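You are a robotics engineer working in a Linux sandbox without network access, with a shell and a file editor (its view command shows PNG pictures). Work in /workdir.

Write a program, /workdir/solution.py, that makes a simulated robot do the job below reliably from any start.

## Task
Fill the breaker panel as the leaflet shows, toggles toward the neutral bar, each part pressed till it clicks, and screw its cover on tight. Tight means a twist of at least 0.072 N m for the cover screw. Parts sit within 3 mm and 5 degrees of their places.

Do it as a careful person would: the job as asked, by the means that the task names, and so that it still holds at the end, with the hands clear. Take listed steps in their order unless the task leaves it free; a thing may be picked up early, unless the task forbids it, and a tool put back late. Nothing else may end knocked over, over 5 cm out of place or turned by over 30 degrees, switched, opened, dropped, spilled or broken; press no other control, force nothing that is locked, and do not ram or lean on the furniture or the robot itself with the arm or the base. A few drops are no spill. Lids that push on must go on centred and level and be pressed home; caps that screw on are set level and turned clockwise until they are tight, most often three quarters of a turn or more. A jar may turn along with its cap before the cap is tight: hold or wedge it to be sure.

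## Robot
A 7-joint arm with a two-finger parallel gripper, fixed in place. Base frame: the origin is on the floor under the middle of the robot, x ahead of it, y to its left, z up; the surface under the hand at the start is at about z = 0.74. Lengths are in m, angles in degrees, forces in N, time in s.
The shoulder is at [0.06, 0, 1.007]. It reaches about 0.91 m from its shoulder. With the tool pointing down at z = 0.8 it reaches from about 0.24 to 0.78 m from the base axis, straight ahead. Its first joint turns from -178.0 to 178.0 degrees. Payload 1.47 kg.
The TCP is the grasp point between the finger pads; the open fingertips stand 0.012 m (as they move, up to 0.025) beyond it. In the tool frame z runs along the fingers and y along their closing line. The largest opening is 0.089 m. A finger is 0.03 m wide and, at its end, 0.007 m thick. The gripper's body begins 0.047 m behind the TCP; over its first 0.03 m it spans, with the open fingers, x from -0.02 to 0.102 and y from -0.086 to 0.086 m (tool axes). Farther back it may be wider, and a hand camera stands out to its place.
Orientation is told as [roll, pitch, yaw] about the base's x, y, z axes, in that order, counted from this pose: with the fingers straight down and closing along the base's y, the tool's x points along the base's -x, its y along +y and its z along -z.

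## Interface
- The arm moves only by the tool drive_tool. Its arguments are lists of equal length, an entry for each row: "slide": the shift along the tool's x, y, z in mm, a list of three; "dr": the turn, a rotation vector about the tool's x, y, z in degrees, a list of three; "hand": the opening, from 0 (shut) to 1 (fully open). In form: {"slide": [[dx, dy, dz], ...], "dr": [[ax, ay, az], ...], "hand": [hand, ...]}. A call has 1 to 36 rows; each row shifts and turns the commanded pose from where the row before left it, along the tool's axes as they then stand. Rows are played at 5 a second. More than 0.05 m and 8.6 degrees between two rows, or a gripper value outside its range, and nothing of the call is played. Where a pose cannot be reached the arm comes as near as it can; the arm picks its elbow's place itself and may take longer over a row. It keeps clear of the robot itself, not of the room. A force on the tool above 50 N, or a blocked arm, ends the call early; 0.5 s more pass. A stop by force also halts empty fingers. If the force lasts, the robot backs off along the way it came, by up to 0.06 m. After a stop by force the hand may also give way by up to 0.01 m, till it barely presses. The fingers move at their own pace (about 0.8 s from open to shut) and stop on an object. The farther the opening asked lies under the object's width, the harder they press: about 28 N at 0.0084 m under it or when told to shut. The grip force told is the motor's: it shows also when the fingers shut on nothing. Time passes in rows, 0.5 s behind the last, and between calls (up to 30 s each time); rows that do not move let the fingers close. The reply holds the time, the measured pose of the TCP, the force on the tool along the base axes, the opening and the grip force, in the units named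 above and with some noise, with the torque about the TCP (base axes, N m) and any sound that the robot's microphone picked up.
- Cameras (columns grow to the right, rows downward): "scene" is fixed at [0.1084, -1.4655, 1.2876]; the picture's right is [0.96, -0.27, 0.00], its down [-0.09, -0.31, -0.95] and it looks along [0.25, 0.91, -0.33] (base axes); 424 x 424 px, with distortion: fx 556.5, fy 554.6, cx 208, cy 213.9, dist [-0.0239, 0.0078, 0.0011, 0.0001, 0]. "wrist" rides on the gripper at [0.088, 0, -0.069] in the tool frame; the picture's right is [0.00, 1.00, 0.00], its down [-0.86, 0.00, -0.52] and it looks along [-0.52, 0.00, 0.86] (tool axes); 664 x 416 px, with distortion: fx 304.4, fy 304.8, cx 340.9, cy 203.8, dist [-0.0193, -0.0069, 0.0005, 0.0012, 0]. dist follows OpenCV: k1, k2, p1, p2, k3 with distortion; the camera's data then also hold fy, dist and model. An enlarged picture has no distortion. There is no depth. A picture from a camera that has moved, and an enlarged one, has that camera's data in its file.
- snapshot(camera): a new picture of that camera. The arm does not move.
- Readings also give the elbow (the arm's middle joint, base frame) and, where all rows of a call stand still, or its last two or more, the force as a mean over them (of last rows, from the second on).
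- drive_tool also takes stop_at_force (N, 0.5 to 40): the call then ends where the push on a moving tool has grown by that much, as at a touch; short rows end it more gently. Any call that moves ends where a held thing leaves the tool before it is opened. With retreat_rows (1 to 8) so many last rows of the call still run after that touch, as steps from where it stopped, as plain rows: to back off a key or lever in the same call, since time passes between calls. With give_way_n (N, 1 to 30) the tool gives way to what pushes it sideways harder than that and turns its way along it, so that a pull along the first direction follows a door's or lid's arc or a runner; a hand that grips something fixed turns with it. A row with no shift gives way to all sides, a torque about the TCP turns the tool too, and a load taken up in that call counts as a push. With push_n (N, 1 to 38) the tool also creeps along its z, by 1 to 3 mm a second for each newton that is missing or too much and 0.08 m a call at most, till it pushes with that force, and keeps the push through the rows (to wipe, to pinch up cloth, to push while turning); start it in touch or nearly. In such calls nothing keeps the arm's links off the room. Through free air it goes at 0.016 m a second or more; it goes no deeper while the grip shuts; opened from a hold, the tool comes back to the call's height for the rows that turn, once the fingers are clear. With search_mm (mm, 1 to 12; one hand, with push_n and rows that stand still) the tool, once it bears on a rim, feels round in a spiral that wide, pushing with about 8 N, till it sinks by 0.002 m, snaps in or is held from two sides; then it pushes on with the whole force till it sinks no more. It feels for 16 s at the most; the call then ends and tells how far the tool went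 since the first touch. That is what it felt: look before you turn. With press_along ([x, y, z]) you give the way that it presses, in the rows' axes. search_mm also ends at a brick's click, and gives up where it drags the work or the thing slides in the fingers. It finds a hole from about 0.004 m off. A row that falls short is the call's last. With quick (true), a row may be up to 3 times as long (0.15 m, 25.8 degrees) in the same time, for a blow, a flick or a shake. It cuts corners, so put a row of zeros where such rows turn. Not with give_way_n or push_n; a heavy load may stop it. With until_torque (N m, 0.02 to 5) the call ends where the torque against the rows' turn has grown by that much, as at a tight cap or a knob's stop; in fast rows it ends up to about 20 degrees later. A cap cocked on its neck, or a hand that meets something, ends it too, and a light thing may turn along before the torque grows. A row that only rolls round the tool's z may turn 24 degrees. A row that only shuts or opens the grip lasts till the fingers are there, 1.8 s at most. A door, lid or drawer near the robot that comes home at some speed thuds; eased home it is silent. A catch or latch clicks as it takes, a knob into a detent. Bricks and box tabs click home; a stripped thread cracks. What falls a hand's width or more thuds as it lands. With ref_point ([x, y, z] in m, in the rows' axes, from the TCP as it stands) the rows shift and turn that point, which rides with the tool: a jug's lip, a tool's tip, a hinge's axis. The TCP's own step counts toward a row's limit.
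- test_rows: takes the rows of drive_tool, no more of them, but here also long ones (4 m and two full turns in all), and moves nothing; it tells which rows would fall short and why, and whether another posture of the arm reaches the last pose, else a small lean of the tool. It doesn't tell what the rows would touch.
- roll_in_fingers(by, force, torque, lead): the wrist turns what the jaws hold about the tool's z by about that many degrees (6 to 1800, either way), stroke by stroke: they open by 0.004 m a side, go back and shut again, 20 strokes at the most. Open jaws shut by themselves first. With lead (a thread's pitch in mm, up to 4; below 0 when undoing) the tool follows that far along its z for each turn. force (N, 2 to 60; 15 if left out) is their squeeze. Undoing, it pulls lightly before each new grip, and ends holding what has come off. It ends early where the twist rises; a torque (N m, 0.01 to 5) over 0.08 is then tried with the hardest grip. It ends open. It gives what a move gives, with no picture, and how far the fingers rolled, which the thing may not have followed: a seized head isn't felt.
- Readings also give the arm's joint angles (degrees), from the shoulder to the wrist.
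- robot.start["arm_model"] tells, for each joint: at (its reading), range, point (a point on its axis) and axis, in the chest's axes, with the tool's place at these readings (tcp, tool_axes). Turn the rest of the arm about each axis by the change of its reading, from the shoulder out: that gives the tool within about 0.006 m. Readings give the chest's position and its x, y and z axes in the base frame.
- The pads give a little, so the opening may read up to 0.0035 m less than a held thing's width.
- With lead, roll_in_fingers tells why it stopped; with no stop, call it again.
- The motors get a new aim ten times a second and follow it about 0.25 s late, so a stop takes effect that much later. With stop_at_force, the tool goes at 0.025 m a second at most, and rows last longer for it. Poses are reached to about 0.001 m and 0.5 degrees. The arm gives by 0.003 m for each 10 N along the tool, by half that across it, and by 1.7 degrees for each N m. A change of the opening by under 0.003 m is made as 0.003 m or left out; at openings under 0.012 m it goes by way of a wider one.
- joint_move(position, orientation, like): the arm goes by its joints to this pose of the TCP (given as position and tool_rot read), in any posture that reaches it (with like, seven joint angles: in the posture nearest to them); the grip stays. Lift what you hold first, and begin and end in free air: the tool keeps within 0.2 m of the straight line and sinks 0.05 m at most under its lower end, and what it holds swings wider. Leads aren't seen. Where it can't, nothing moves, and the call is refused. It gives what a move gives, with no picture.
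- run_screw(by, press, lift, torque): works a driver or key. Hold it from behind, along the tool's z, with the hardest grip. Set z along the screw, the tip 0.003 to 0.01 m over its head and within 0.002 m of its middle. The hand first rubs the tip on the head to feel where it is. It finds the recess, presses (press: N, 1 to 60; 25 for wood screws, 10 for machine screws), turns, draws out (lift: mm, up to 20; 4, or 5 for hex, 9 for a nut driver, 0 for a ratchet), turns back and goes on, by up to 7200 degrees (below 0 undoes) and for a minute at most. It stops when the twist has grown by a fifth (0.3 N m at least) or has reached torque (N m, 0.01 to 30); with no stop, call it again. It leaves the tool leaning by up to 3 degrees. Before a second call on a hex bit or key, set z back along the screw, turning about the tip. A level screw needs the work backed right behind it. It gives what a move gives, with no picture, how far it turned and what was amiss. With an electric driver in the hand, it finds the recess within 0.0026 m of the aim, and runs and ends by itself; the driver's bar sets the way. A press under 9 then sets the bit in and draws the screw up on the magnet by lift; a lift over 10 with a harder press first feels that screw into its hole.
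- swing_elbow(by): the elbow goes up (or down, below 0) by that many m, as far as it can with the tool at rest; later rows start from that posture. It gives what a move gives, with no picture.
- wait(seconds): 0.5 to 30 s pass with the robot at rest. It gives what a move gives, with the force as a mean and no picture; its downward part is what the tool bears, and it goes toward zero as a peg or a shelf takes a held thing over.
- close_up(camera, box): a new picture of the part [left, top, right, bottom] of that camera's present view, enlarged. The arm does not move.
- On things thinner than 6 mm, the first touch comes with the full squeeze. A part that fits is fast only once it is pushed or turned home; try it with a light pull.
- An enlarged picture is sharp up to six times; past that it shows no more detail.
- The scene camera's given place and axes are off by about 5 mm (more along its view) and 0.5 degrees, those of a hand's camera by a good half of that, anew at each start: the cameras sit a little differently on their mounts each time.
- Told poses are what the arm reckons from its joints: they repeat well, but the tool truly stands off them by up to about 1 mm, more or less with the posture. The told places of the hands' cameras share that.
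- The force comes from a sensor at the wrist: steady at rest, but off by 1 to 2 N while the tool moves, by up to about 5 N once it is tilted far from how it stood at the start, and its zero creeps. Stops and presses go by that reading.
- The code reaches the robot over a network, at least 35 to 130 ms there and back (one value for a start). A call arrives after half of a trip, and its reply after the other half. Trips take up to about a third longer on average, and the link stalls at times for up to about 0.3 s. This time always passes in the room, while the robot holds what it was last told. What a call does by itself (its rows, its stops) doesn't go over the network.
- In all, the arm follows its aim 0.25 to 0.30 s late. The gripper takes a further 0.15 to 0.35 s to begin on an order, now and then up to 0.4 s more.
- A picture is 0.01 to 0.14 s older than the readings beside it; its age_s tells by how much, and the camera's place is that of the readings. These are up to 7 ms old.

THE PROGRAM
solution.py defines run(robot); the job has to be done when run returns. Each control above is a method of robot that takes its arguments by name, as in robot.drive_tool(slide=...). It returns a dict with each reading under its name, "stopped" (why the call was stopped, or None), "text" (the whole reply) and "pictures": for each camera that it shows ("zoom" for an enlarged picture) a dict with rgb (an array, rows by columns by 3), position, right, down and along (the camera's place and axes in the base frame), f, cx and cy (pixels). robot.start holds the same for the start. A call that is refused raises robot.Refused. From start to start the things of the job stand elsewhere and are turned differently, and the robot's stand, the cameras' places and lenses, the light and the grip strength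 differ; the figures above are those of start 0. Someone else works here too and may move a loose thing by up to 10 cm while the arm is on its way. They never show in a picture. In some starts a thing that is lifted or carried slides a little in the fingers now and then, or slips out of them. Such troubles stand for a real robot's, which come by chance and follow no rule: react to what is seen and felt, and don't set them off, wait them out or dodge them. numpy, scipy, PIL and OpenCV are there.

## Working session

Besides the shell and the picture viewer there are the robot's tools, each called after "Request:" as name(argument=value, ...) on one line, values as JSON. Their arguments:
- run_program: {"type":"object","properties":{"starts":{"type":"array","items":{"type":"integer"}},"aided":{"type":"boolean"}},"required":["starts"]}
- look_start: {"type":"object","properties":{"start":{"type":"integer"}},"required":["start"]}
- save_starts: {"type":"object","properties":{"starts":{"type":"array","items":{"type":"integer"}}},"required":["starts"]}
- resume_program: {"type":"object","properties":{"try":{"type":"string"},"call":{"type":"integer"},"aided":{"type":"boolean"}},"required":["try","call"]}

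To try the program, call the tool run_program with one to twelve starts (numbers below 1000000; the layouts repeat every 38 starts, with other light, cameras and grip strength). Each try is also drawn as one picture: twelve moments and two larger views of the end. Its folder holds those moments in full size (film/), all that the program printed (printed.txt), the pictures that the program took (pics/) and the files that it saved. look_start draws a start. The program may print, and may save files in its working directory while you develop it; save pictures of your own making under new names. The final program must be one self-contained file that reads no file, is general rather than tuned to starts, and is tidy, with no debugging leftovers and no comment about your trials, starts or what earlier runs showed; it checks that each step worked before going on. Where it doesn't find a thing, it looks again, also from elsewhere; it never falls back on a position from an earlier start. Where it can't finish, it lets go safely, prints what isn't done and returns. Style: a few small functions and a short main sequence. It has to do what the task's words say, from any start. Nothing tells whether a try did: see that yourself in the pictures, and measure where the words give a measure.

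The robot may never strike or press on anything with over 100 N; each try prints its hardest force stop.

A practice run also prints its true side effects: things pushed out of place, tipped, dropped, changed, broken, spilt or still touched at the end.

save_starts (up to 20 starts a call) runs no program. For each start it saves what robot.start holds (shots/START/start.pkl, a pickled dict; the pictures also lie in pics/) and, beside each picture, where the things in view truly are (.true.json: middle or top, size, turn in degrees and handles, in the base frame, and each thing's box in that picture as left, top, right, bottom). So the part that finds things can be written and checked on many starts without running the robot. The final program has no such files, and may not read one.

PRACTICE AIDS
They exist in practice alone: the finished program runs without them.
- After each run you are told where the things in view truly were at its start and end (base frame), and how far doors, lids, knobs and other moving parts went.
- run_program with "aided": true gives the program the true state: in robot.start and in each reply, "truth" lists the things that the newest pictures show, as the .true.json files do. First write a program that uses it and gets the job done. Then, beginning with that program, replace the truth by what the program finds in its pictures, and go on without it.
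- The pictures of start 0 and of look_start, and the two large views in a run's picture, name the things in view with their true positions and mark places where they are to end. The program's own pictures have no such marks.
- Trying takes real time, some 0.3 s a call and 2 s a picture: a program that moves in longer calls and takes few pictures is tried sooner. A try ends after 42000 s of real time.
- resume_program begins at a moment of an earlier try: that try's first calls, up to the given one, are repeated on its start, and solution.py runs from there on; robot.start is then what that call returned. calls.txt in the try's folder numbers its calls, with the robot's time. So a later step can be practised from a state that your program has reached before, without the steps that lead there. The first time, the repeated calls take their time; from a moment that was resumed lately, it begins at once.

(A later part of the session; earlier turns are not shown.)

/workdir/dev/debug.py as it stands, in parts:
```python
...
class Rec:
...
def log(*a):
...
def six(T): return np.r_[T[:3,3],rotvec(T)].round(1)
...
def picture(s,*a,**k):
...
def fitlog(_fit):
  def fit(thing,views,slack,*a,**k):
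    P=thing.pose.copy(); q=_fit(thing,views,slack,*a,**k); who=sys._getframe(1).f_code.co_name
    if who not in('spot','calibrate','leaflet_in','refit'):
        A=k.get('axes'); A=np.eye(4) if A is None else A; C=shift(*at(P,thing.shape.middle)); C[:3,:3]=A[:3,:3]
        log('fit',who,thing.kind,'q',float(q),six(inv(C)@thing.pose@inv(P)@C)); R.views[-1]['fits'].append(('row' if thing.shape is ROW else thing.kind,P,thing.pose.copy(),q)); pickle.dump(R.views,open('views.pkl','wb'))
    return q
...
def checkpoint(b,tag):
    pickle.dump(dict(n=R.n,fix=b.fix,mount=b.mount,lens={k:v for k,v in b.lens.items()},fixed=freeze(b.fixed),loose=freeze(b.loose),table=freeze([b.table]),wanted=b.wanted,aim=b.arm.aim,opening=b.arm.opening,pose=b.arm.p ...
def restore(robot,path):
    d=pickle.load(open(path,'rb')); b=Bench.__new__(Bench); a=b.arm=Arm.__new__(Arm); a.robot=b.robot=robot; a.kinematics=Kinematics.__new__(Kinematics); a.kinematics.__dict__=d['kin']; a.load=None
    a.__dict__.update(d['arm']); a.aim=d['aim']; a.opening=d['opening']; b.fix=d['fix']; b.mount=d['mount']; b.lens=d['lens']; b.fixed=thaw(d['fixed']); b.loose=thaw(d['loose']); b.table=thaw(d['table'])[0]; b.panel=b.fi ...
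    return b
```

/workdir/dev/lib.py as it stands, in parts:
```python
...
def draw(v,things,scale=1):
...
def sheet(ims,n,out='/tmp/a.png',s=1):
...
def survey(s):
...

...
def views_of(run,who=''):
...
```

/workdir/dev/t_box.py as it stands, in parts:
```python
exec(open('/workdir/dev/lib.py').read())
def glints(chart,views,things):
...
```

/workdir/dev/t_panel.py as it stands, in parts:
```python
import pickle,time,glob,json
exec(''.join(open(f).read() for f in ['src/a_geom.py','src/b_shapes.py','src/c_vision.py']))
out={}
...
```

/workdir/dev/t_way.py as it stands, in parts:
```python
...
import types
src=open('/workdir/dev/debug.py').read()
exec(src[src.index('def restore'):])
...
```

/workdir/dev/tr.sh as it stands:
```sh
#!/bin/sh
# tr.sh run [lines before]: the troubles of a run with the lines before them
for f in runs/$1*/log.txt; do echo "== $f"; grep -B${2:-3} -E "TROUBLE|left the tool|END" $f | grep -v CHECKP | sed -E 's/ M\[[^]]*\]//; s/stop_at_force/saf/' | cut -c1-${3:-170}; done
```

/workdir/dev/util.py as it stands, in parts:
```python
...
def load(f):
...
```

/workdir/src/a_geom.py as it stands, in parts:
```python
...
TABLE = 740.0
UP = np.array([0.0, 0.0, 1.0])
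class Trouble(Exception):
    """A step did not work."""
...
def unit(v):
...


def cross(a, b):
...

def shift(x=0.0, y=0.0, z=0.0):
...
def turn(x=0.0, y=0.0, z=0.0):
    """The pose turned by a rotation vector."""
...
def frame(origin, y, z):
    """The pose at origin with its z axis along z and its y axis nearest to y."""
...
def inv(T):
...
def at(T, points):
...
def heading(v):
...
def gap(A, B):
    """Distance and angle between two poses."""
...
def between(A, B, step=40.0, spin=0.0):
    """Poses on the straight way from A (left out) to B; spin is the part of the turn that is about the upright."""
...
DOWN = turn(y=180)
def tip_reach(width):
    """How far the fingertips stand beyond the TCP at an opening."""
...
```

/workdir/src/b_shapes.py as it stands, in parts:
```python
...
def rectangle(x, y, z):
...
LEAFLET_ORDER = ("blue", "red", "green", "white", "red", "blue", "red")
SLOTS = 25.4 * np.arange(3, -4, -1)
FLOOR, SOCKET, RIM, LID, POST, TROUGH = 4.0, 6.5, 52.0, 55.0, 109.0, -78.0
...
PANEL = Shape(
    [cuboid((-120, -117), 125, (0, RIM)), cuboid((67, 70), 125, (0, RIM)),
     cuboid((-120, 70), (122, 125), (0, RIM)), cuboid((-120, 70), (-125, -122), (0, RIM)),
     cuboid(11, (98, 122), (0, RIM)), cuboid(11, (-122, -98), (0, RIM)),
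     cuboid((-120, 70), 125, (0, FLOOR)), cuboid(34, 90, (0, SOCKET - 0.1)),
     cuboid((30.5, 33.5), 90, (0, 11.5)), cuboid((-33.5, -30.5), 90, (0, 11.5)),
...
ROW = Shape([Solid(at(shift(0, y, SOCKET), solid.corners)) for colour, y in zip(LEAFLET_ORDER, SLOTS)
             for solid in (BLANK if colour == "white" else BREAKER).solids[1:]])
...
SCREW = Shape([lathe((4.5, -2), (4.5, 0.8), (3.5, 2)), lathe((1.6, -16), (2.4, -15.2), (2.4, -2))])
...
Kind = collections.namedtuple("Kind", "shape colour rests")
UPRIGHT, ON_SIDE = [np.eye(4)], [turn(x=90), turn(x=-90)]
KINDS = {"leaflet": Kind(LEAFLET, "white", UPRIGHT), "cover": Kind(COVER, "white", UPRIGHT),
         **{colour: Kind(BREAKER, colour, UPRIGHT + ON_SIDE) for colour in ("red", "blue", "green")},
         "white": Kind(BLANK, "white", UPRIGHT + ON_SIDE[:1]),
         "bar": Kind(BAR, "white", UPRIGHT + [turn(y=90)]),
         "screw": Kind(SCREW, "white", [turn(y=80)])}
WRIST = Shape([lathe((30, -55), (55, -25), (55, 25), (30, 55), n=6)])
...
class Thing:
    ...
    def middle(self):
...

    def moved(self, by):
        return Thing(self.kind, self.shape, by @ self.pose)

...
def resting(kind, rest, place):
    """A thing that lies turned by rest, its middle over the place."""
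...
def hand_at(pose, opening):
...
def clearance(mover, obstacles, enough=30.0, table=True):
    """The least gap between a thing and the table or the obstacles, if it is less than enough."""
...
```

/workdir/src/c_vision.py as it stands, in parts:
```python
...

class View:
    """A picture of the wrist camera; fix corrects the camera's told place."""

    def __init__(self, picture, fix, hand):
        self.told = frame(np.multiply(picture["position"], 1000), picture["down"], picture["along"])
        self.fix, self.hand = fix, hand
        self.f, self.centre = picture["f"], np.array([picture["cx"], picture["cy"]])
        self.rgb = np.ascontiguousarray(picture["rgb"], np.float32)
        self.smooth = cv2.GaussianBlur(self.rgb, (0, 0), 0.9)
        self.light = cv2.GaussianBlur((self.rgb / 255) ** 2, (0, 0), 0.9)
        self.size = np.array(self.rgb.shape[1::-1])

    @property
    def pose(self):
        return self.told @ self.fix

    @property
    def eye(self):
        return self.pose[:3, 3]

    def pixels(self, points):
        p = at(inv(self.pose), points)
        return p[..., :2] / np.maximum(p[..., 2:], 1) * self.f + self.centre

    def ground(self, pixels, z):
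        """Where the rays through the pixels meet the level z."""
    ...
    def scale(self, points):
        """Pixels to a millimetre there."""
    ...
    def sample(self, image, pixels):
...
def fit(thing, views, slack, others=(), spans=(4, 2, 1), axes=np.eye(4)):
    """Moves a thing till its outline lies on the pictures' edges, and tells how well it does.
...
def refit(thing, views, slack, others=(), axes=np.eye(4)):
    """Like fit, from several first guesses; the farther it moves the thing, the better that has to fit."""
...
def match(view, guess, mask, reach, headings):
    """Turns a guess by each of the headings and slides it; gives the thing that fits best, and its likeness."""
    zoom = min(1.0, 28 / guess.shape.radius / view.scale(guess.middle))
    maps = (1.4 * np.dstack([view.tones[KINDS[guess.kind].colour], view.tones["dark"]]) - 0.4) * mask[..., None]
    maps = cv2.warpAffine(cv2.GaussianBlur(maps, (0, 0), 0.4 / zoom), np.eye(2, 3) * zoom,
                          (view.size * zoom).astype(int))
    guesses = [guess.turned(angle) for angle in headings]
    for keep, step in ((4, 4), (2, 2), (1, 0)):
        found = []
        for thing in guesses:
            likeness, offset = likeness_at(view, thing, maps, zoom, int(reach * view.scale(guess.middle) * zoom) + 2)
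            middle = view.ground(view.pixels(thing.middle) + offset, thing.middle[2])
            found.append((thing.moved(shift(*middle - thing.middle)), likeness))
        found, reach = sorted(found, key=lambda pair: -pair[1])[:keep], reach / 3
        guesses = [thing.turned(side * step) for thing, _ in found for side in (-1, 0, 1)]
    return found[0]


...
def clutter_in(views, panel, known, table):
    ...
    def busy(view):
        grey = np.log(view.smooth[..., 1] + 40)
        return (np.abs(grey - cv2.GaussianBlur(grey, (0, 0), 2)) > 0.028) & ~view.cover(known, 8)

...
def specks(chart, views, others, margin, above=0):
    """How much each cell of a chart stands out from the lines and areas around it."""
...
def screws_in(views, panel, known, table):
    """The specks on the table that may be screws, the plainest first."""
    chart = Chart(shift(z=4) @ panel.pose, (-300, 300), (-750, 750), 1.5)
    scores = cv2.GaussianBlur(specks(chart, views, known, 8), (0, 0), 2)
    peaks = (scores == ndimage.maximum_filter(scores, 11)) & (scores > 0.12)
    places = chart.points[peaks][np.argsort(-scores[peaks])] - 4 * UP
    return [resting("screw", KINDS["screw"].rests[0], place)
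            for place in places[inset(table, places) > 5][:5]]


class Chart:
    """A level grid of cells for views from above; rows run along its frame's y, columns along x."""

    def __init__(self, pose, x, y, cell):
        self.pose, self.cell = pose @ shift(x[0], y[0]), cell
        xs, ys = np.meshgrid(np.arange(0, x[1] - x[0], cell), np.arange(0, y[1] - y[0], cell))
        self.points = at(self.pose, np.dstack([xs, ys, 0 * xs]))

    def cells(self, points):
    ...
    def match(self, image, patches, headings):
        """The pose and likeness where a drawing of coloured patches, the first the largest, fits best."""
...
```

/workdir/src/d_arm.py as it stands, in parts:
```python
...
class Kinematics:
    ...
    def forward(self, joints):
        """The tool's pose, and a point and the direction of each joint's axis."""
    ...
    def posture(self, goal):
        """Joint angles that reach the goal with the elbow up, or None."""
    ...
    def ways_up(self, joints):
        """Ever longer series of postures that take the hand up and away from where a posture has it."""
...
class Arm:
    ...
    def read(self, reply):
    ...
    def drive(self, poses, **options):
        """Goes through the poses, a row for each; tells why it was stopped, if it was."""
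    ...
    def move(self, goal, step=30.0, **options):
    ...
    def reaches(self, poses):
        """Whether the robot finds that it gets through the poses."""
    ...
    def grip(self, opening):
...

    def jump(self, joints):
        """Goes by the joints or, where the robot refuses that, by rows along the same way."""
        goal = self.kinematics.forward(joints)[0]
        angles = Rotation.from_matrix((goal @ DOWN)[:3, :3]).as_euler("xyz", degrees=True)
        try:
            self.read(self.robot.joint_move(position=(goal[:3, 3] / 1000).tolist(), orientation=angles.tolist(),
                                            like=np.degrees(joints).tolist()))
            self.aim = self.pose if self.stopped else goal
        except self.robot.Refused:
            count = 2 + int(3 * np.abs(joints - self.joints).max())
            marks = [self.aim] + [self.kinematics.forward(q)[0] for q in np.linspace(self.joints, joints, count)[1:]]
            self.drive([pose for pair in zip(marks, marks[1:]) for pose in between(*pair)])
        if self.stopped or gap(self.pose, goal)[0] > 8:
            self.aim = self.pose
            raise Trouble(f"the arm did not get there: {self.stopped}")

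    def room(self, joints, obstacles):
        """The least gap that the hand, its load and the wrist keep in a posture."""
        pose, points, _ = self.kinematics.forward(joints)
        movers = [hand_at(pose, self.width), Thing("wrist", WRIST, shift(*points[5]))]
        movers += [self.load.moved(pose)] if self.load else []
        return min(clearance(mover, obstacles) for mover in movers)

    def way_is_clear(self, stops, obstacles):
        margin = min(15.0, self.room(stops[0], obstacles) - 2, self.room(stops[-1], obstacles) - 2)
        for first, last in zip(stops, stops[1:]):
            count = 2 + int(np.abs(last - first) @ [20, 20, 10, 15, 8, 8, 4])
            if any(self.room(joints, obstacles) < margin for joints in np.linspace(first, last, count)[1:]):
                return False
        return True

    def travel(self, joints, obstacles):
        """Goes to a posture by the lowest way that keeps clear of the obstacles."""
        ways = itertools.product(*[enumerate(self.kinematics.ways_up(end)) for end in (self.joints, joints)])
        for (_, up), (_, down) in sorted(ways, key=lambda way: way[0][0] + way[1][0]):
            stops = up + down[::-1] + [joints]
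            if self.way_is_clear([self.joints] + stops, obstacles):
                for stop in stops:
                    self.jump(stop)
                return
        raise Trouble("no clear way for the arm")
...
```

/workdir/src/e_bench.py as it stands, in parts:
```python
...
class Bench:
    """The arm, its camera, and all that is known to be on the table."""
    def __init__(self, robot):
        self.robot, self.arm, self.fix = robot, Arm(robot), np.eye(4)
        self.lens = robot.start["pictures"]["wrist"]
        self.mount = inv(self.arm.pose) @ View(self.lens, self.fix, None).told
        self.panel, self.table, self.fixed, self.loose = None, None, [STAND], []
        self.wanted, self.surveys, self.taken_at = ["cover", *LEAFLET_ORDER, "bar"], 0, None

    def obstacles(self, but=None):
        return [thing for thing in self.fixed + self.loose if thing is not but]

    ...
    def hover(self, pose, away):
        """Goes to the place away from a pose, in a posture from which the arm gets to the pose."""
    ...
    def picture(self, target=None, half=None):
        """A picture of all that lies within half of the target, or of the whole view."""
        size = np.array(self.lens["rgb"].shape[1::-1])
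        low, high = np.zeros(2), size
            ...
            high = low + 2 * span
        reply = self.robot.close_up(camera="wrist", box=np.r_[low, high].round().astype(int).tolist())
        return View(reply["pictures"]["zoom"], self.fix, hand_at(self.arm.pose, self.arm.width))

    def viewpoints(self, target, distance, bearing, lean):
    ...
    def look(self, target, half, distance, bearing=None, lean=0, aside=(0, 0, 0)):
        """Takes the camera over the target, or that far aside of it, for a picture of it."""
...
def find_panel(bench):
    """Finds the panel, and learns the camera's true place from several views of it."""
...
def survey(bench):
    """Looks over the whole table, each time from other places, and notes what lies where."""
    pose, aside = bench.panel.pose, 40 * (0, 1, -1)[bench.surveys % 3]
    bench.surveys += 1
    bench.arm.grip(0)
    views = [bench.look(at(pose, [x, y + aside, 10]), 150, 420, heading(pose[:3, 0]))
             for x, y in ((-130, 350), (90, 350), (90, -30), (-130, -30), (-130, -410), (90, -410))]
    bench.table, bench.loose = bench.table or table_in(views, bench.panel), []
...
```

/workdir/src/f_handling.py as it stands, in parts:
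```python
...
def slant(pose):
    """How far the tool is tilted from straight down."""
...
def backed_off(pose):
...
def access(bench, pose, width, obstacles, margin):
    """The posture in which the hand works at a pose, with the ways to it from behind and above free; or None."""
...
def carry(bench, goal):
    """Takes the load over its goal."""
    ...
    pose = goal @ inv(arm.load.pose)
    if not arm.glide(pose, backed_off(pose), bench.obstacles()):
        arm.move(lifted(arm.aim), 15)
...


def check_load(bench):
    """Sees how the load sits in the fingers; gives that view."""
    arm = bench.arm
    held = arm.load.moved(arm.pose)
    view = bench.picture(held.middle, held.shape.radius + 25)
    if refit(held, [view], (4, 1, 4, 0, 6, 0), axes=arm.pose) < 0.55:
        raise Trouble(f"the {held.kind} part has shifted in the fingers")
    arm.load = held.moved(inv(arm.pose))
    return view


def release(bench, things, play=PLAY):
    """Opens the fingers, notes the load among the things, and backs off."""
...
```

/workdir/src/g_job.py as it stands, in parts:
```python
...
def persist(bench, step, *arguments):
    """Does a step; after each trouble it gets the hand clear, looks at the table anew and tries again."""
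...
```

View /tmp/a.png

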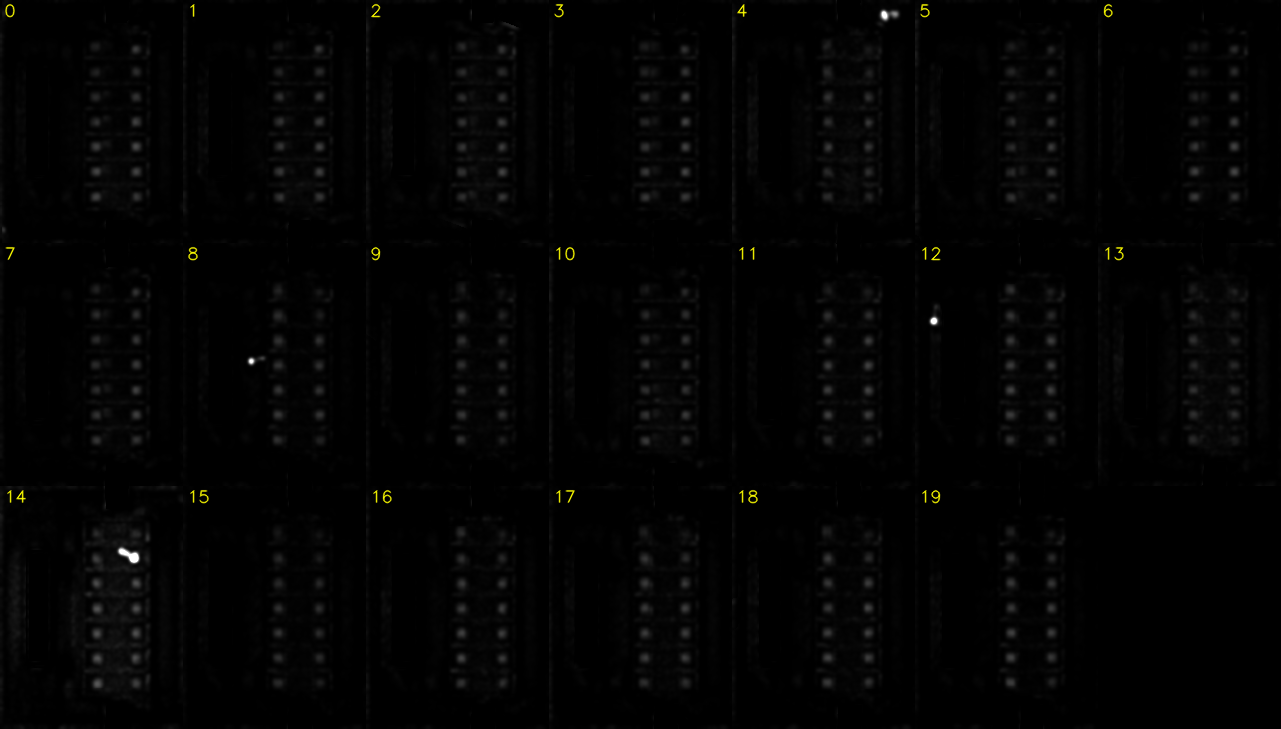

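```bash
cd /workdir; cat > dev/t_screw.py <<'EOF'
exec(open('/workdir/dev/lib.py').read())
def glitter(view):
    grey=np.log(view.rgb[...,2]+40); return np.abs(cv2.GaussianBlur(grey,(0,0),.8)-cv2.medianBlur(cv2.GaussianBlur(grey,(0,0),2.5),5))
def screw_in(views,guess,others,axes):
    chart=Chart(shift(*guess.middle-axes[:3,3])@axes,(-27,27),(-27,27),0.33)
    lines=[np.ones(size,np.uint8) for size in ((1,61),(61,1))]; maps=[]
    for view in views:
        image=view.sample(np.log(view.rgb[...,2]+40),view.pixels(chart.points))
        rough=cv2.GaussianBlur(np.abs(cv2.GaussianBlur(image,(0,0),.7)-cv2.GaussianBlur(image,(0,0),3)),(0,0),1.5)
        maps.append(np.sqrt(np.maximum(rough-np.maximum(*[cv2.morphologyEx(rough,cv2.MORPH_OPEN,l) for l in lines]),0)))
    m=np.mean(maps,0)[...,None].repeat(3,2)
    pose,like=chart.match(m,[(rectangle((-14,14),(-9,9),0),(0,0,0)),(rectangle((4.5,9),(-4.8,4.8),0),(1,1,1)),(rectangle((-9,5),(-2.8,2.8),0),(1,1,1))],range(0,360,10))
    t=resting('screw',frame([0,0,0],pose[:3,1],UP)@KINDS['screw'].rests[0],np.r_[pose[:2,3],at(guess.pose,SCREW.corners)[:,2].min()])
    P=t.pose.copy(); q=refit(t,views,(1,1,0,0,0,6),others)
    return t,like,q,gap(P,t.pose),m
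ims=[]
V=[v for v in views_of('026*','look<run') if v.d['n']<50]
cases=[]
for a,b in zip(V[::2],V[1::2]):
    c=a.ground(a.size/2,TABLE+4); cases.append(([a,b],resting('screw',KINDS['screw'].rests[0],np.r_[c[:2],TABLE]),[],np.eye(4)))
for s,xy in {4:(36,-108,4),8:(-48,-3,4),12:(-98,-43,4),14:(15,-49,6.5)}.items():
    p,cal,sv=survey(s); cases.append((cal[1:4],resting('screw',KINDS['screw'].rests[0],at(p.pose,xy)),[p],p.pose))
for vs,g,o,ax in cases:
    t,like,q,d,m=screw_in(vs,g,o,ax); t1=screw_in(vs[:1],g,o,ax)[0]
    print(t.middle.round(1),round(heading(t.pose[:3,2])),'like %.2f q %.2f'%(like,q),np.round(d,1),np.round(gap(t.pose,t1.pose),1))
    ims.append(cv2.resize((np.clip(m/.4,0,1)*255).astype(np.uint8),(170,170)))
    for v in vs[:2]:
        k=7/v.scale(t.middle); im=draw(v,[t],k); ims.append(cv2.getRectSubPix(im,(170,170),tuple(map(float,v.pixels(t.middle)*k))))
sheet(ims,9)
EOF
python3 dev/t_screw.py
```

```text
[601.8  50.8 743.8] 2 like 0.80 q 0.85 [0.4 1.8] [0.1 0.8]
[628.5  29.9 743.8] -48 like 0.84 q 0.79 [1.  8.3] [0.5 6.7]
[ 434.8 -374.9  743.8] -74 like 0.80 q 0.79 [0.3 3.8] [0.3 2. ]
[ 407.8 -313.6  743.8] -109 like 0.85 q 0.76 [0.3 0.6] [0.5 6.3]
[525.7 141.3 743.8] 26 like 0.80 q 0.82 [0.6 6. ] [0.2 0.2]
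[655.4  50.1 743.8] -32 like 0.87 q 0.80 [0.9 2.4] [0.5 1.1]
[ 326.9 -398.2  743.8] 23 like 0.79 q 0.87 [0.8 2.7] [0.  0.1]
[ 484.1 -398.3  743.8] 12 like 0.83 q 0.87 [0.6 1.7] [0. 0.]
[ 395.1 -245.1  743.8] -81 like 0.75 q 0.88 [0.4 1.3] [0.3 3.1]
[ 338.2 -371.4  743.8] 61 like 0.86 q 0.82 [0.8 0.9] [1.1 3.8]
[ 353.1 -195.4  743.8] -50 like 0.82 q 0.85 [0.5 0.1] [0.2 4.8]
[ 659.9 -229.9  743.8] 19 like 0.78 q 0.80 [1.3 0.6] [0.2 0.5]
[ 526.7 -190.   747. ] -178 like 0.78 q 0.55 [0.4 2.6] [ 2.5 14. ]
[493.1 -31.8 747.4] 169 like 0.76 q 0.78 [0.5 8.9] [1.1 2.7]
[472.4 360.3 747. ] 132 like 0.80 q 0.80 [0.2 2.6] [ 24.1 177.4]
[ 497.  -182.7  750.3] 29 like 0.74 q 0.81 [0.9 1.1] [0.4 0.8]
```

View /tmp/a.png

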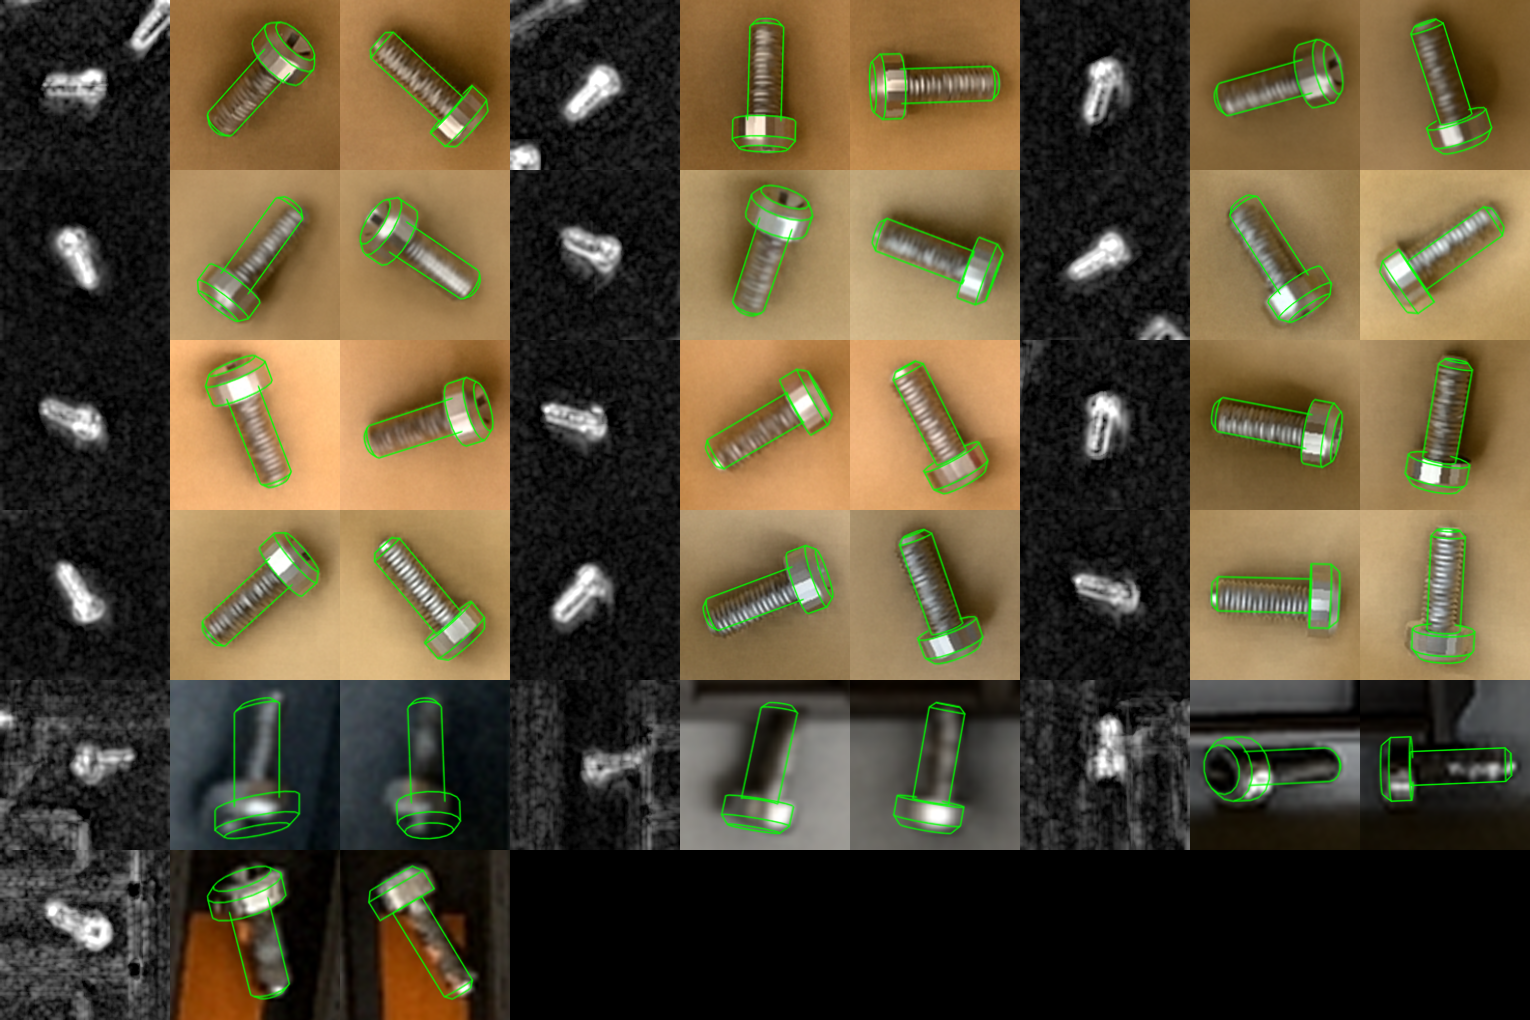

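```bash
cd /workdir
python3 - <<'EOF'
p='src/d_arm.py'; s=open(p).read()
old=s[s.index('    def jump('):]
new='''    def jump(self, joints):
        """Goes to a posture by the joints; tells whether the robot was willing to."""
        goal = self.kinematics.forward(joints)[0]
        angles = Rotation.from_matrix((goal @ DOWN)[:3, :3]).as_euler("xyz", degrees=True)
        try:
            self.read(self.robot.joint_move(position=(goal[:3, 3] / 1000).tolist(), orientation=angles.tolist(),
                                            like=np.degrees(joints).tolist()))
        except self.robot.Refused:
            return False
        self.aim = goal
        self.check_arrival()
        return True

    def check_arrival(self):
        if self.stopped or gap(self.pose, self.aim)[0] > 8:
            self.aim = self.pose
            raise Trouble(f"the arm did not get there: {self.stopped}")

    def movers(self, pose):
        return [hand_at(pose, self.width)] + ([self.load.moved(pose)] if self.load else [])

    def room(self, joints, obstacles):
        """The least gap that the hand, its load and the wrist keep in a posture."""
        pose, points, _ = self.kinematics.forward(joints)
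        movers = self.movers(pose) + [Thing("wrist", WRIST, shift(*points[5]))]
        return min(clearance(mover, obstacles) for mover in movers)

    def way_is_clear(self, stops, obstacles):
        margin = min(15.0, self.room(stops[0], obstacles) - 2, self.room(stops[-1], obstacles) - 2)
        for first, last in zip(stops, stops[1:]):
            count = 2 + int(np.abs(last - first) @ [20, 20, 10, 15, 8, 8, 4])
            if any(self.room(joints, obstacles) < margin for joints in np.linspace(first, last, count)[1:]):
                return False
        return True

    def swing(self, joints, obstacles):
        """Goes to a posture by the joints, on the lowest way that is clear; tells whether it got there."""
        ways = itertools.product(*[enumerate(self.kinematics.ways_up(end)) for end in (self.joints, joints)])
        for (_, up), (_, down) in sorted(ways, key=lambda way: way[0][0] + way[1][0]):
            stops = up + down[::-1] + [joints]
            if self.way_is_clear([self.joints] + stops, obstacles):
                return all(self.jump(stop) for stop in stops)
        return False

    def raised(self, pose, level):
        """The tool's pose straight over a pose, with all that it moves that far over the table at least."""
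        lowest = min(at(mover.pose, mover.shape.corners)[:, 2].min() for mover in self.movers(pose))
        return shift(z=max(0, TABLE + level - lowest)) @ pose

    def low_ways(self, goal):
        """Level ways from over where the tool is to over the goal, the lowest and shortest first."""
        short = (heading(goal[:3, 1]) - heading(self.aim[:3, 1]) + 180) % 360 - 180
        for level, spin in itertools.product((40, 70, 100, 140, 300), (short, short - np.copysign(360, short))):
            first, last = self.raised(self.aim, level), self.raised(goal, level)
            way = last[:3, 3] - first[:3, 3]
            for before, after in ((0, 1), (0, 0), (1, 0)):
                begin, end = shift(*before * way) @ first, shift(*-after * way) @ last
                yield [first] + between(first, begin, 30) + between(begin, end, 30, spin) + between(end, last, 30)

    def glide(self, goals, obstacles):
        """Goes by rows to over the first of the goals, on a way from which it gets to all; tells whether it did."""
        for way in self.low_ways(goals[0]):
            movers = (mover for pose in way for mover in self.movers(pose))
            if all(clearance(mover, obstacles, 12) >= 12 for mover in movers) and self.reaches(way + goals):
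                self.drive(between(self.aim, way[0], 15) + way)
                self.check_arrival()
                return True
        return False

    def travel(self, joints, obstacles):
        """Takes the tool to where a posture has it."""
        if self.swing(joints, obstacles):
            return
        goal = self.kinematics.forward(joints)[0]
        if self.glide([goal], obstacles):
            self.move(goal)
            return
        self.glide([frame(self.raised(self.aim, 150)[:3, 3], self.aim[:3, 1], -UP)], obstacles)
        if not self.swing(joints, obstacles):
            raise Trouble("no clear way for the arm")
'''
s=s.replace(old,new); open(p,'w').write(s)

p='src/e_bench.py'; s=open(p).read()
s=s.replace('''        self.mount = inv(self.arm.pose) @ View(self.lens, self.fix, None).told
''','''        self.mounts = [inv(self.arm.pose) @ told_pose(self.lens)]
''')
s=s.replace('''    def obstacles(self, but=None):''','''    @property
    def mount(self):
        """The camera's told pose in the tool frame."""
        return np.mean(self.mounts, axis=0)

    def obstacles(self, but=None):''')
s=s.replace('''        reply = self.robot.close_up(camera="wrist", box=np.r_[low, high].round().astype(int).tolist())
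        return View(reply["pictures"]["zoom"], self.fix, hand_at(self.arm.pose, self.arm.width))
''','''        picture = self.robot.close_up(camera="wrist", box=np.r_[low, high].round().astype(int).tolist())["pictures"]["zoom"]
        self.mounts.append(inv(self.arm.pose) @ told_pose(picture))
        return View(picture, self.fix, hand_at(told_pose(picture) @ inv(self.mount), self.arm.width))
''')
s=s.replace('''    pose, aside = bench.panel.pose, 40 * (0, 1, -1)[bench.surveys % 3]
''','''    pose, (far, aside) = bench.panel.pose, ((140, 0), (170, 50), (110, -50))[bench.surveys % 3]
''').replace("((-130, 350), (90, 350), (90, -30), (-130, -30), (-130, -410), (90, -410))","((-120, 350), (far, 350), (far, -30), (-120, -30), (-120, -410), (far, -410))")
open(p,'w').write(s)

p='src/c_vision.py'; s=open(p).read()
s=s.replace('''class View:
''','''def told_pose(picture):
    return frame(np.multiply(picture["position"], 1000), picture["down"], picture["along"])


class View:
''').replace('''        self.told = frame(np.multiply(picture["position"], 1000), picture["down"], picture["along"])
        self.fix, self.hand = fix, hand
''','''        self.told, self.fix, self.hand = told_pose(picture), fix, hand
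''')
s=s.replace('''class Chart:''','''def screw_near(views, guess, panel):
    """The screw that lies near a guess, found by its rough look and then by its outline; or None."""
    chart, roughness = Chart(frame(guess.middle, panel.pose[:3, 1], UP), (-27, 27), (-27, 27), 0.33), 0
    for view in views:
        image = view.sample(np.log(view.rgb[..., 2] + 40), view.pixels(chart.points))
        rough = blurred(np.abs(blurred(image, 0.7) - blurred(image, 3)), 1.5)
        roughness += np.sqrt(without_lines(rough, 61))
    patches = [(rectangle((-14, 14), (-9, 9), 0), (0, 0, 0)), (rectangle((4.5, 9), (-4.8, 4.8), 0), (1, 1, 1)),
               (rectangle((-9, 5), (-2.8, 2.8), 0), (1, 1, 1))]
    pose, likeness = chart.match(np.dstack([roughness] * 3), patches, range(0, 360, 10))
    screw = resting("screw", frame([0, 0, 0], pose[:3, 1], UP) @ LYING, [*pose[:2, 3], guess.lowest])
    return screw if likeness > 0.6 and refit(screw, views, (1, 1, 0, 0, 0, 6), [panel]) > 0.5 else None


class Chart:''')
s=s.replace('''def told_pose(''','''def blurred(image, spread):
    return cv2.GaussianBlur(image, (0, 0), spread)


def without_lines(image, length):
    """What stands out over the rows and columns of an image that run on for that length."""
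    opened = [cv2.morphologyEx(image, cv2.MORPH_OPEN, np.ones(size, np.uint8)) for size in ((1, length), (length, 1))]
    return image - np.maximum(*opened)


def told_pose(''')
import re
s=s.replace("cv2.GaussianBlur(self.rgb, (0, 0), 0.9)","blurred(self.rgb, 0.9)").replace("cv2.GaussianBlur((self.rgb / 255) ** 2, (0, 0), 0.9)","blurred((self.rgb / 255) ** 2, 0.9)").replace("cv2.GaussianBlur(maps, (0, 0), 0.4 / zoom)","blurred(maps, 0.4 / zoom)").replace("cv2.GaussianBlur(grey, (0, 0), 2)","blurred(grey, 2)").replace("cv2.GaussianBlur(specks(chart, views, known, 8), (0, 0), 2)","blurred(specks(chart, views, known, 8), 2)")
s=s.replace('KINDS["screw"].rests[0]','LYING')
open(p,'w').write(s)

p='src/b_shapes.py'; s=open(p).read()
s=s.replace("UPRIGHT, ON_SIDE = [np.eye(4)], [turn(x=90), turn(x=-90)]","UPRIGHT, ON_SIDE, LYING = [np.eye(4)], [turn(x=90), turn(x=-90)], turn(y=80)").replace('[turn(y=80)])}','[LYING])}')
s=s.replace('''    def moved(self, by):''','''    @property
    def lowest(self):
        return at(self.pose, self.shape.corners)[:, 2].min()

    def moved(self, by):''')
open(p,'w').write(s)
p='src/d_arm.py'; s=open(p).read()
s=s.replace('''        lowest = min(at(mover.pose, mover.shape.corners)[:, 2].min() for mover in self.movers(pose))
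        return shift(z=max(0, TABLE + level - lowest)) @ pose''','''        return shift(z=max(0, TABLE + level - min(mover.lowest for mover in self.movers(pose)))) @ pose''')
open(p,'w').write(s)

p='src/f_handling.py'; s=open(p).read()
s=s.replace("arm.glide(pose, backed_off(pose), bench.obstacles())","arm.glide([pose, backed_off(pose)], bench.obstacles())")
s=s.replace('''    held = arm.load.moved(arm.pose)
    view = bench.picture(held.middle, held.shape.radius + 25)
    if refit(held, [view], (4, 1, 4, 0, 6, 0), axes=arm.pose) < 0.55:
        raise Trouble(f"the {held.kind} part has shifted in the fingers")
    arm.load = held.moved(inv(arm.pose))
''','''    view = bench.picture(at(arm.pose, arm.load.middle), arm.load.shape.radius + 25)
    held = arm.load.moved(view.hand.pose)
    if refit(held, [view], (4, 1, 4, 0, 6, 0), axes=view.hand.pose) < 0.55:
        raise Trouble(f"the {held.kind} part has shifted in the fingers")
    arm.load = held.moved(inv(view.hand.pose))
''')
open(p,'w').write(s)
p='dev/debug.py'; s=open(p).read()
s=s.replace("mount=b.mount,","mounts=b.mounts,mount=b.mount,").replace("b.mount=d['mount'];","b.mounts=d.get('mounts',[d['mount']]);").replace("'refit')","'refit','screw_near')")
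open(p,'w').write(s)
EOF
cat > dev/m3.py <<'EOF'
_press=press
def press(arm,seat):
    r=_press(arm,seat); B=press.b; P=B.panel.pose
    log('PRESS',arm.load.kind,r,'off',(inv(P)[:3,:3]@(arm.pose-seat)[:3,3]).round(1))
    if r and 0:
        v=check_load(B); h=arm.load.moved(v.hand.pose); seen=Thing('panel',PANEL,P); fit(seen,[v],(.5,.5,0,0,0,.1),B.fixed+[h],spans=(1.5,.8)); log('SEATED',six(inv(seen.pose)@h.pose))
    return r
def screw_try(b,y):
    arm=b.arm; P=b.panel.pose
    old=min([t for t in b.loose if t.kind=='screw'],key=lambda t:np.linalg.norm(t.middle[:2]))
    arm.grip(21)
    V=[b.look(old.middle,45,170)]; V.append(b.look(old.middle,45,170,heading(arm.pose[:3,0])+90,20))
    s=screw_near(V,old,b.panel); old.pose=s.pose
    d=unit(s.pose[:3,2]*[1,1,0]); pose=frame([*(s.pose[:3,3]+12.5*d)[:2],TABLE+tip_reach(9)],np.cross(-UP,d),-UP)
    b.hover(pose,backed_off); v=b.picture(old.middle,20); refit(old,[v],(1.5,1.5,0,0,0,5))
    s=old; d=unit(s.pose[:3,2]*[1,1,0]); pose=frame([*(s.pose[:3,3]+12.5*d)[:2],TABLE+tip_reach(9)],np.cross(-UP,d),-UP)
    arm.move(shift(z=4)@pose,5,stop_at_force=4); arm.move(shift(z=-4)@pose,1,stop_at_force=2); arm.grip(0); b.loose.remove(old)
    arm.load=s.moved(inv(pose)); log('load',six(arm.load.pose),'off',six(inv(pose)@arm.pose))
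    for az in (0,20,-20,40,-40):
        goal=P@shift(0,y,LID+7)@turn(z=az-np.sign(y)*90); pose=goal@inv(arm.load.pose)
        if access(b,pose,9,b.obstacles(),1) is not None: break
    log('az',az,six(pose),slant(pose))
    carry(b,goal); arm.move(shift(z=14)@pose,5,stop_at_force=4)
    v=b.picture(at(goal,[0,0,0]),45); seen=Thing('panel',ROW,P); h=arm.load.moved(v.hand.pose); fit(seen,[v],(.5,.5,0,0,0,.1),[h],spans=(1.5,.8)); fit(h,[v],(.5,.5,.5,0,2,0),spans=(1.5,.8),axes=v.hand.pose)
    pose=seen.pose@inv(P)@pose
    for k,(dx,dy) in enumerate([(0,0)]+[(r*np.cos(a),r*np.sin(a)) for r,n in ((.9,6),(1.7,12)) for a in np.arange(n)*2*np.pi/n]):
        p=shift(dx,dy)@pose; arm.drive([shift(z=11)@p]*2); arm.move(shift(z=-2)@p,1,stop_at_force=2.5)
        log('peck',k,(arm.pose-pose)[:3,3])
        if arm.pose[2,3]<pose[2,3]+2.5: break
        arm.move(shift(z=11)@p)
    b.picture(at(goal,[0,0,0]),25)
    release(b,[],play=6)
    head=Thing('screw',SCREW,P@shift(0,y,LID+7)); out=np.sign(y)*P[:3,1]
    for sgn in (1,-1):
        base=frame(at(P,[0,y,LID+tip_reach(9)+1.6])+11*out,sgn*P[:3,0],-UP); c=at(P,[0,y,0])
        J=[arm.kinematics.posture(shift(*c)@turn(z=a)@shift(*-c)@base) for a in (-50,0,50)]
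        if all(j is not None for j in J) and abs(J[1][6])<1.8: break
    arm.grip(15); b.hover(base,backed_off); v=b.picture(head.middle,30); refit(head,[v],(1.5,1.5,0,0,0,0),b.fixed[3:])
    seen=Thing('panel',ROW,P); fit(seen,[v],(.5,.5,0,0,0,.1),spans=(1.5,.8)); base=seen.pose@inv(P)@base; c=at(seen.pose,[0,y,0])
    arm.move(shift(z=2)@base,4,stop_at_force=4); arm.move(shift(z=-5)@base,1,stop_at_force=2); log('touch',(arm.pose-base)[:3,3]); base[2,3]=arm.pose[2,3]+1.0
    arc=[shift(*c)@turn(z=a)@shift(*-c)@base for a in np.linspace(49,-49,15)]
    arm.drive([base]+arc[6::-1]); n=0
    def tw(): return arm.moment[2]+np.cross((arm.pose[:3,3]-c)/1000,arm.force)[2]
    for k in range(32):
        arm.grip(0); t0=tw(); w=arm.width; arm.drive(arc[1:]); t1=tw(); F=arm.force; w1=arm.width; arm.grip(15); t2=tw(); log('stroke',k,np.array([t0,t1,t2])*100,F,w,w1)
        n+=t1-t2>.07
        if n>=4: break
        arm.drive(arc[-2::-1])
    arm.drive(arc[-2:6:-1]); arm.move(backed_off(arm.aim),10); b.picture(head.middle,30)
def run(robot):
    global R; R=robot=Rec(robot)
    b=Bench(robot); press.b=b; find_panel(b); survey(b); checkpoint(b,'survey')
    try:
        for k,y in list(zip(LEAFLET_ORDER,SLOTS))[::6]: persist(b,fit_breaker,k,y)
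        persist(b,fit_cover); checkpoint(b,'cover')
        for y in (POST,-POST): screw_try(b,y)
    except Trouble as e: print(e); log('END',e)
EOF
./build.sh dev/debug.py dev/m3.py
```

```text
(no output)
```

Request:
run_program(starts=[9,15,17,18])

```text
start 9: the program crashed; ended at 646 s after 314 calls; force stops 0; side effects: none; picture: runs/029_start9/film.png
truly, at the start (base frame, m): panel cover middle [0.453, 0.23, 0.75], turned -179.0 degrees; fifteen amp breaker middle [0.624, -0.488, 0.752], turned 89.0 degrees; twenty amp breaker middle [0.347, 0.041, 0.752], turned 47.0 degrees; thirty amp breaker middle [0.401, -0.44, 0.752], turned 23.0 degrees; blank filler middle [0.493, -0.224, 0.77], turned -93.0 degrees; twenty amp breaker middle [0.334, -0.432, 0.752], turned 103.0 degrees; fifteen amp breaker middle [0.33, -0.081, 0.752], turned 108.0 degrees; twenty amp breaker middle [0.671, -0.021, 0.752], turned -144.0 degrees; neutral bar middle [0.656, 0.196, 0.746], turned -163.0 degrees; cover screw middle [0.659, -0.231, 0.744], turned -164.0 degrees; cover screw middle [0.352, -0.196, 0.743], turned -169.0 degrees
truly, at the end (base frame, m): panel cover middle [0.511, -0.03, 0.802], turned -90.0 degrees; fifteen amp breaker middle [0.624, -0.488, 0.752], turned 89.0 degrees; twenty amp breaker middle [0.535, -0.106, 0.782], turned -90.0 degrees; thirty amp breaker middle [0.401, -0.44, 0.752], turned 23.0 degrees; blank filler middle [0.493, -0.224, 0.77], turned -93.0 degrees; twenty amp breaker middle [0.334, -0.432, 0.752], turned 103.0 degrees; fifteen amp breaker middle [0.535, 0.046, 0.782], turned -90.0 degrees; twenty amp breaker middle [0.671, -0.021, 0.752], turned -144.0 degrees; neutral bar middle [0.656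, 0.196, 0.746], turned -163.0 degrees; cover screw middle [0.535, 0.079, 0.79], turned 100.0 degrees; breaker panel leaflet middle [0.843, -0.093, 0.873], turned -94.0 degrees; cross screwdriver middle [0.596, -0.289, 0.755], turned -86.0 degrees
Trying again: the red part did not click.
Trying again: the cover part has slipped out.
Traceback (most recent call last):
  File "solution.py", line 1501, in run
    for y in (POST,-POST): screw_try(b,y)
                           ~~~~~~~~~^^^^^
  File "solution.py", line 1493, in screw_try
    arm.drive(arc[-2::-1])
    ~~~~~~~~~^^^^^^^^^^^^^
  File "solution.py", line 837, in drive
    self.read(self.robot.drive_tool(**rows, hand=hand, **options))
              ~~~~~~~~~~~~~~~~~~~~~^^^^^^^^^^^^^^^^^^^^^^^^^^^^^^
  File "solution.py", line 1389, in g
    try: r=f(**k)
           ~^^^^^
Refused: row 1 steps farther than a row can; nothing moved

start 15: the program ran to its end; ended at 305 s after 164 calls; force stops 0; side effects: none; picture: runs/029_start15/film.png
truly, at the start (base frame, m): panel cover middle [0.436, 0.327, 0.75], turned -22.0 degrees; fifteen amp breaker middle [0.67, 0.052, 0.752], turned -14.0 degrees; twenty amp breaker middle [0.34, -0.42, 0.752], turned 121.0 degrees; thirty amp breaker middle [0.527, -0.334, 0.752], turned -134.0 degrees; blank filler middle [0.548, -0.21, 0.752], turned 146.0 degrees; twenty amp breaker middle [0.352, -0.148, 0.752], turned -159.0 degrees; fifteen amp breaker middle [0.442, -0.18, 0.776], turned 107.0 degrees; twenty amp breaker middle [0.471, -0.522, 0.752], turned 128.0 degrees; neutral bar middle [0.673, 0.188, 0.746], turned 92.0 degrees; cover screw middle [0.408, -0.314, 0.743], turned 122.0 degrees; cover screw middle [0.434, -0.375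, 0.743], turned 164.0 degrees; cross screwdriver middle [0.652, -0.284, 0.755], turned -98.0 degrees; breaker panel leaflet middle [0.84, -0.057, 0.873], turned -93.0 degrees
truly, at the end (base frame, m): panel cover middle [0.514, -0.03, 0.817], turned -89.0 degrees; fifteen amp breaker middle [0.67, 0.052, 0.752], turned -14.0 degrees; twenty amp breaker middle [0.34, -0.42, 0.752], turned 121.0 degrees; thirty amp breaker middle [0.527, -0.334, 0.752], turned -134.0 degrees; blank filler middle [0.548, -0.21, 0.752], turned 146.0 degrees; twenty amp breaker middle [0.535, -0.106, 0.782], turned -90.0 degrees; fifteen amp breaker middle [0.535, 0.046, 0.782], turned -90.0 degrees; twenty amp breaker middle [0.471, -0.522, 0.752], turned 128.0 degrees; cover screw middle [0.408, -0.314, 0.743], turned 122.0 degrees; cover screw middle [0.434, -0.375, 0.743], turned 164.0 degrees; cross screwdriver middle [0.652, -0.284, 0.755], turned -98.0 degrees
Trying again: the cover part has slipped out.
Trying again: no cover part is in sight.
Trying again: no cover part is in sight.
Trying again: no cover part is in sight.
no cover part is in sight

start 17: the program ran to its end; ended at 485 s after 239 calls; force stops 0; side effects: none; picture: runs/029_start17/film.png
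truly, at the start (base frame, m): panel cover middle [0.533, 0.283, 0.75], turned -4.0 degrees; fifteen amp breaker middle [0.349, -0.321, 0.752], turned -91.0 degrees; twenty amp breaker middle [0.341, -0.11, 0.752], turned -64.0 degrees; thirty amp breaker middle [0.481, -0.547, 0.752], turned 99.0 degrees; blank filler middle [0.352, -0.556, 0.752], turned 159.0 degrees; twenty amp breaker middle [0.695, -0.434, 0.752], turned 102.0 degrees; fifteen amp breaker middle [0.335, -0.218, 0.752], turned -162.0 degrees; twenty amp breaker middle [0.487, -0.303, 0.752], turned 2.0 degrees; neutral bar middle [0.672, -0.059, 0.746], turned 133.0 degrees; cover screw middle [0.484, -0.4, 0.743], turned -108.0 degrees; cover screw middle [0.327, -0.399, 0.744], turned -157.0 degrees
truly, at the end (base frame, m): panel cover middle [0.511, -0.08, 0.802], turned -90.0 degrees; fifteen amp breaker middle [0.349, -0.321, 0.752], turned -91.0 degrees; twenty amp breaker middle [0.535, -0.156, 0.782], turned -90.0 degrees; thirty amp breaker middle [0.481, -0.547, 0.752], turned 99.0 degrees; blank filler middle [0.352, -0.556, 0.752], turned 159.0 degrees; twenty amp breaker middle [0.695, -0.434, 0.752], turned 102.0 degrees; fifteen amp breaker middle [0.535, -0.004, 0.782], turned -90.0 degrees; twenty amp breaker middle [0.487, -0.303, 0.752], turned 2.0 degrees; neutral bar middle [0.672, -0.059, 0.746], turned 133.0 degrees; cover screw middle [0.484, -0.4, 0.743], turned -108.0 degrees; cover screw middle [0.468, -0.02, 0.798], turned -119.0 degrees; breaker panel leaflet middle [0.84, -0.012, 0.873], turned -87.0 degrees; cross screwdriver middle [0.588, -0.331, 0.755], turned -73.0 degrees
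Trying again: the blue part has slipped out.
Trying again: the blue part did not click.
Trying again: the red part has slipped out.
the screw part has slipped out

start 18: the program crashed; ended at 546 s after 248 calls; force stops 1, the hardest at 50 N; side effects: none; picture: runs/029_start18/film.png
truly, at the start (base frame, m): panel cover middle [0.392, 0.247, 0.75], turned -101.0 degrees; fifteen amp breaker middle [0.607, -0.169, 0.752], turned -50.0 degrees; twenty amp breaker middle [0.294, -0.029, 0.752], turned 86.0 degrees; thirty amp breaker middle [0.298, -0.168, 0.752], turned 61.0 degrees; blank filler middle [0.288, -0.562, 0.752], turned 28.0 degrees; twenty amp breaker middle [0.611, -0.551, 0.752], turned -25.0 degrees; fifteen amp breaker middle [0.296, -0.439, 0.752], turned -5.0 degrees; twenty amp breaker middle [0.333, -0.299, 0.752], turned 101.0 degrees; neutral bar middle [0.594, 0.1, 0.746], turned 36.0 degrees; cover screw middle [0.339, -0.372, 0.743], turned -176.0 degrees; cover screw middle [0.395, -0.245, 0.743], turned 157.0 degrees; cross screwdriver middle [0.539, -0.351, 0.755], turned -67.0 degrees; breaker panel leaflet middle [0.781, -0.09, 0.873], turned -91.0 degrees
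truly, at the end (base frame, m): panel cover middle [0.46, -0.08, 0.802], turned -90.0 degrees; fifteen amp breaker middle [0.607, -0.169, 0.752], turned -50.0 degrees; twenty amp breaker middle [0.485, -0.156, 0.782], turned -90.0 degrees; thirty amp breaker middle [0.298, -0.168, 0.752], turned 61.0 degrees; blank filler middle [0.288, -0.562, 0.752], turned 28.0 degrees; twenty amp breaker middle [0.611, -0.551, 0.752], turned -25.0 degrees; fifteen amp breaker middle [0.485, -0.004, 0.782], turned -90.0 degrees; twenty amp breaker middle [0.333, -0.299, 0.752], turned 101.0 degrees; neutral bar middle [0.594, 0.1, 0.746], turned 36.0 degrees; cover screw middle [0.339, -0.372, 0.743], turned -176.0 degrees; cover screw middle [0.485, 0.029, 0.79], turned 89.0 degrees; breaker panel leaflet middle [0.781, -0.09, 0.873], turned -91.0 degrees; cross screwdriver middle [0.539, -0.351, 0.755], turned -67.0 degrees
Traceback (most recent call last):
  File "solution.py", line 1501, in run
    for y in (POST,-POST): screw_try(b,y)
                           ~~~~~~~~~^^^^^
  File "solution.py", line 1493, in screw_try
    arm.drive(arc[-2::-1])
    ~~~~~~~~~^^^^^^^^^^^^^
  File "solution.py", line 837, in drive
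    self.read(self.robot.drive_tool(**rows, hand=hand, **options))
              ~~~~~~~~~~~~~~~~~~~~~^^^^^^^^^^^^^^^^^^^^^^^^^^^^^^
  File "solution.py", line 1389, in g
    try: r=f(**k)
           ~^^^^^
Refused: row 1 steps farther than a row can; nothing moved
```

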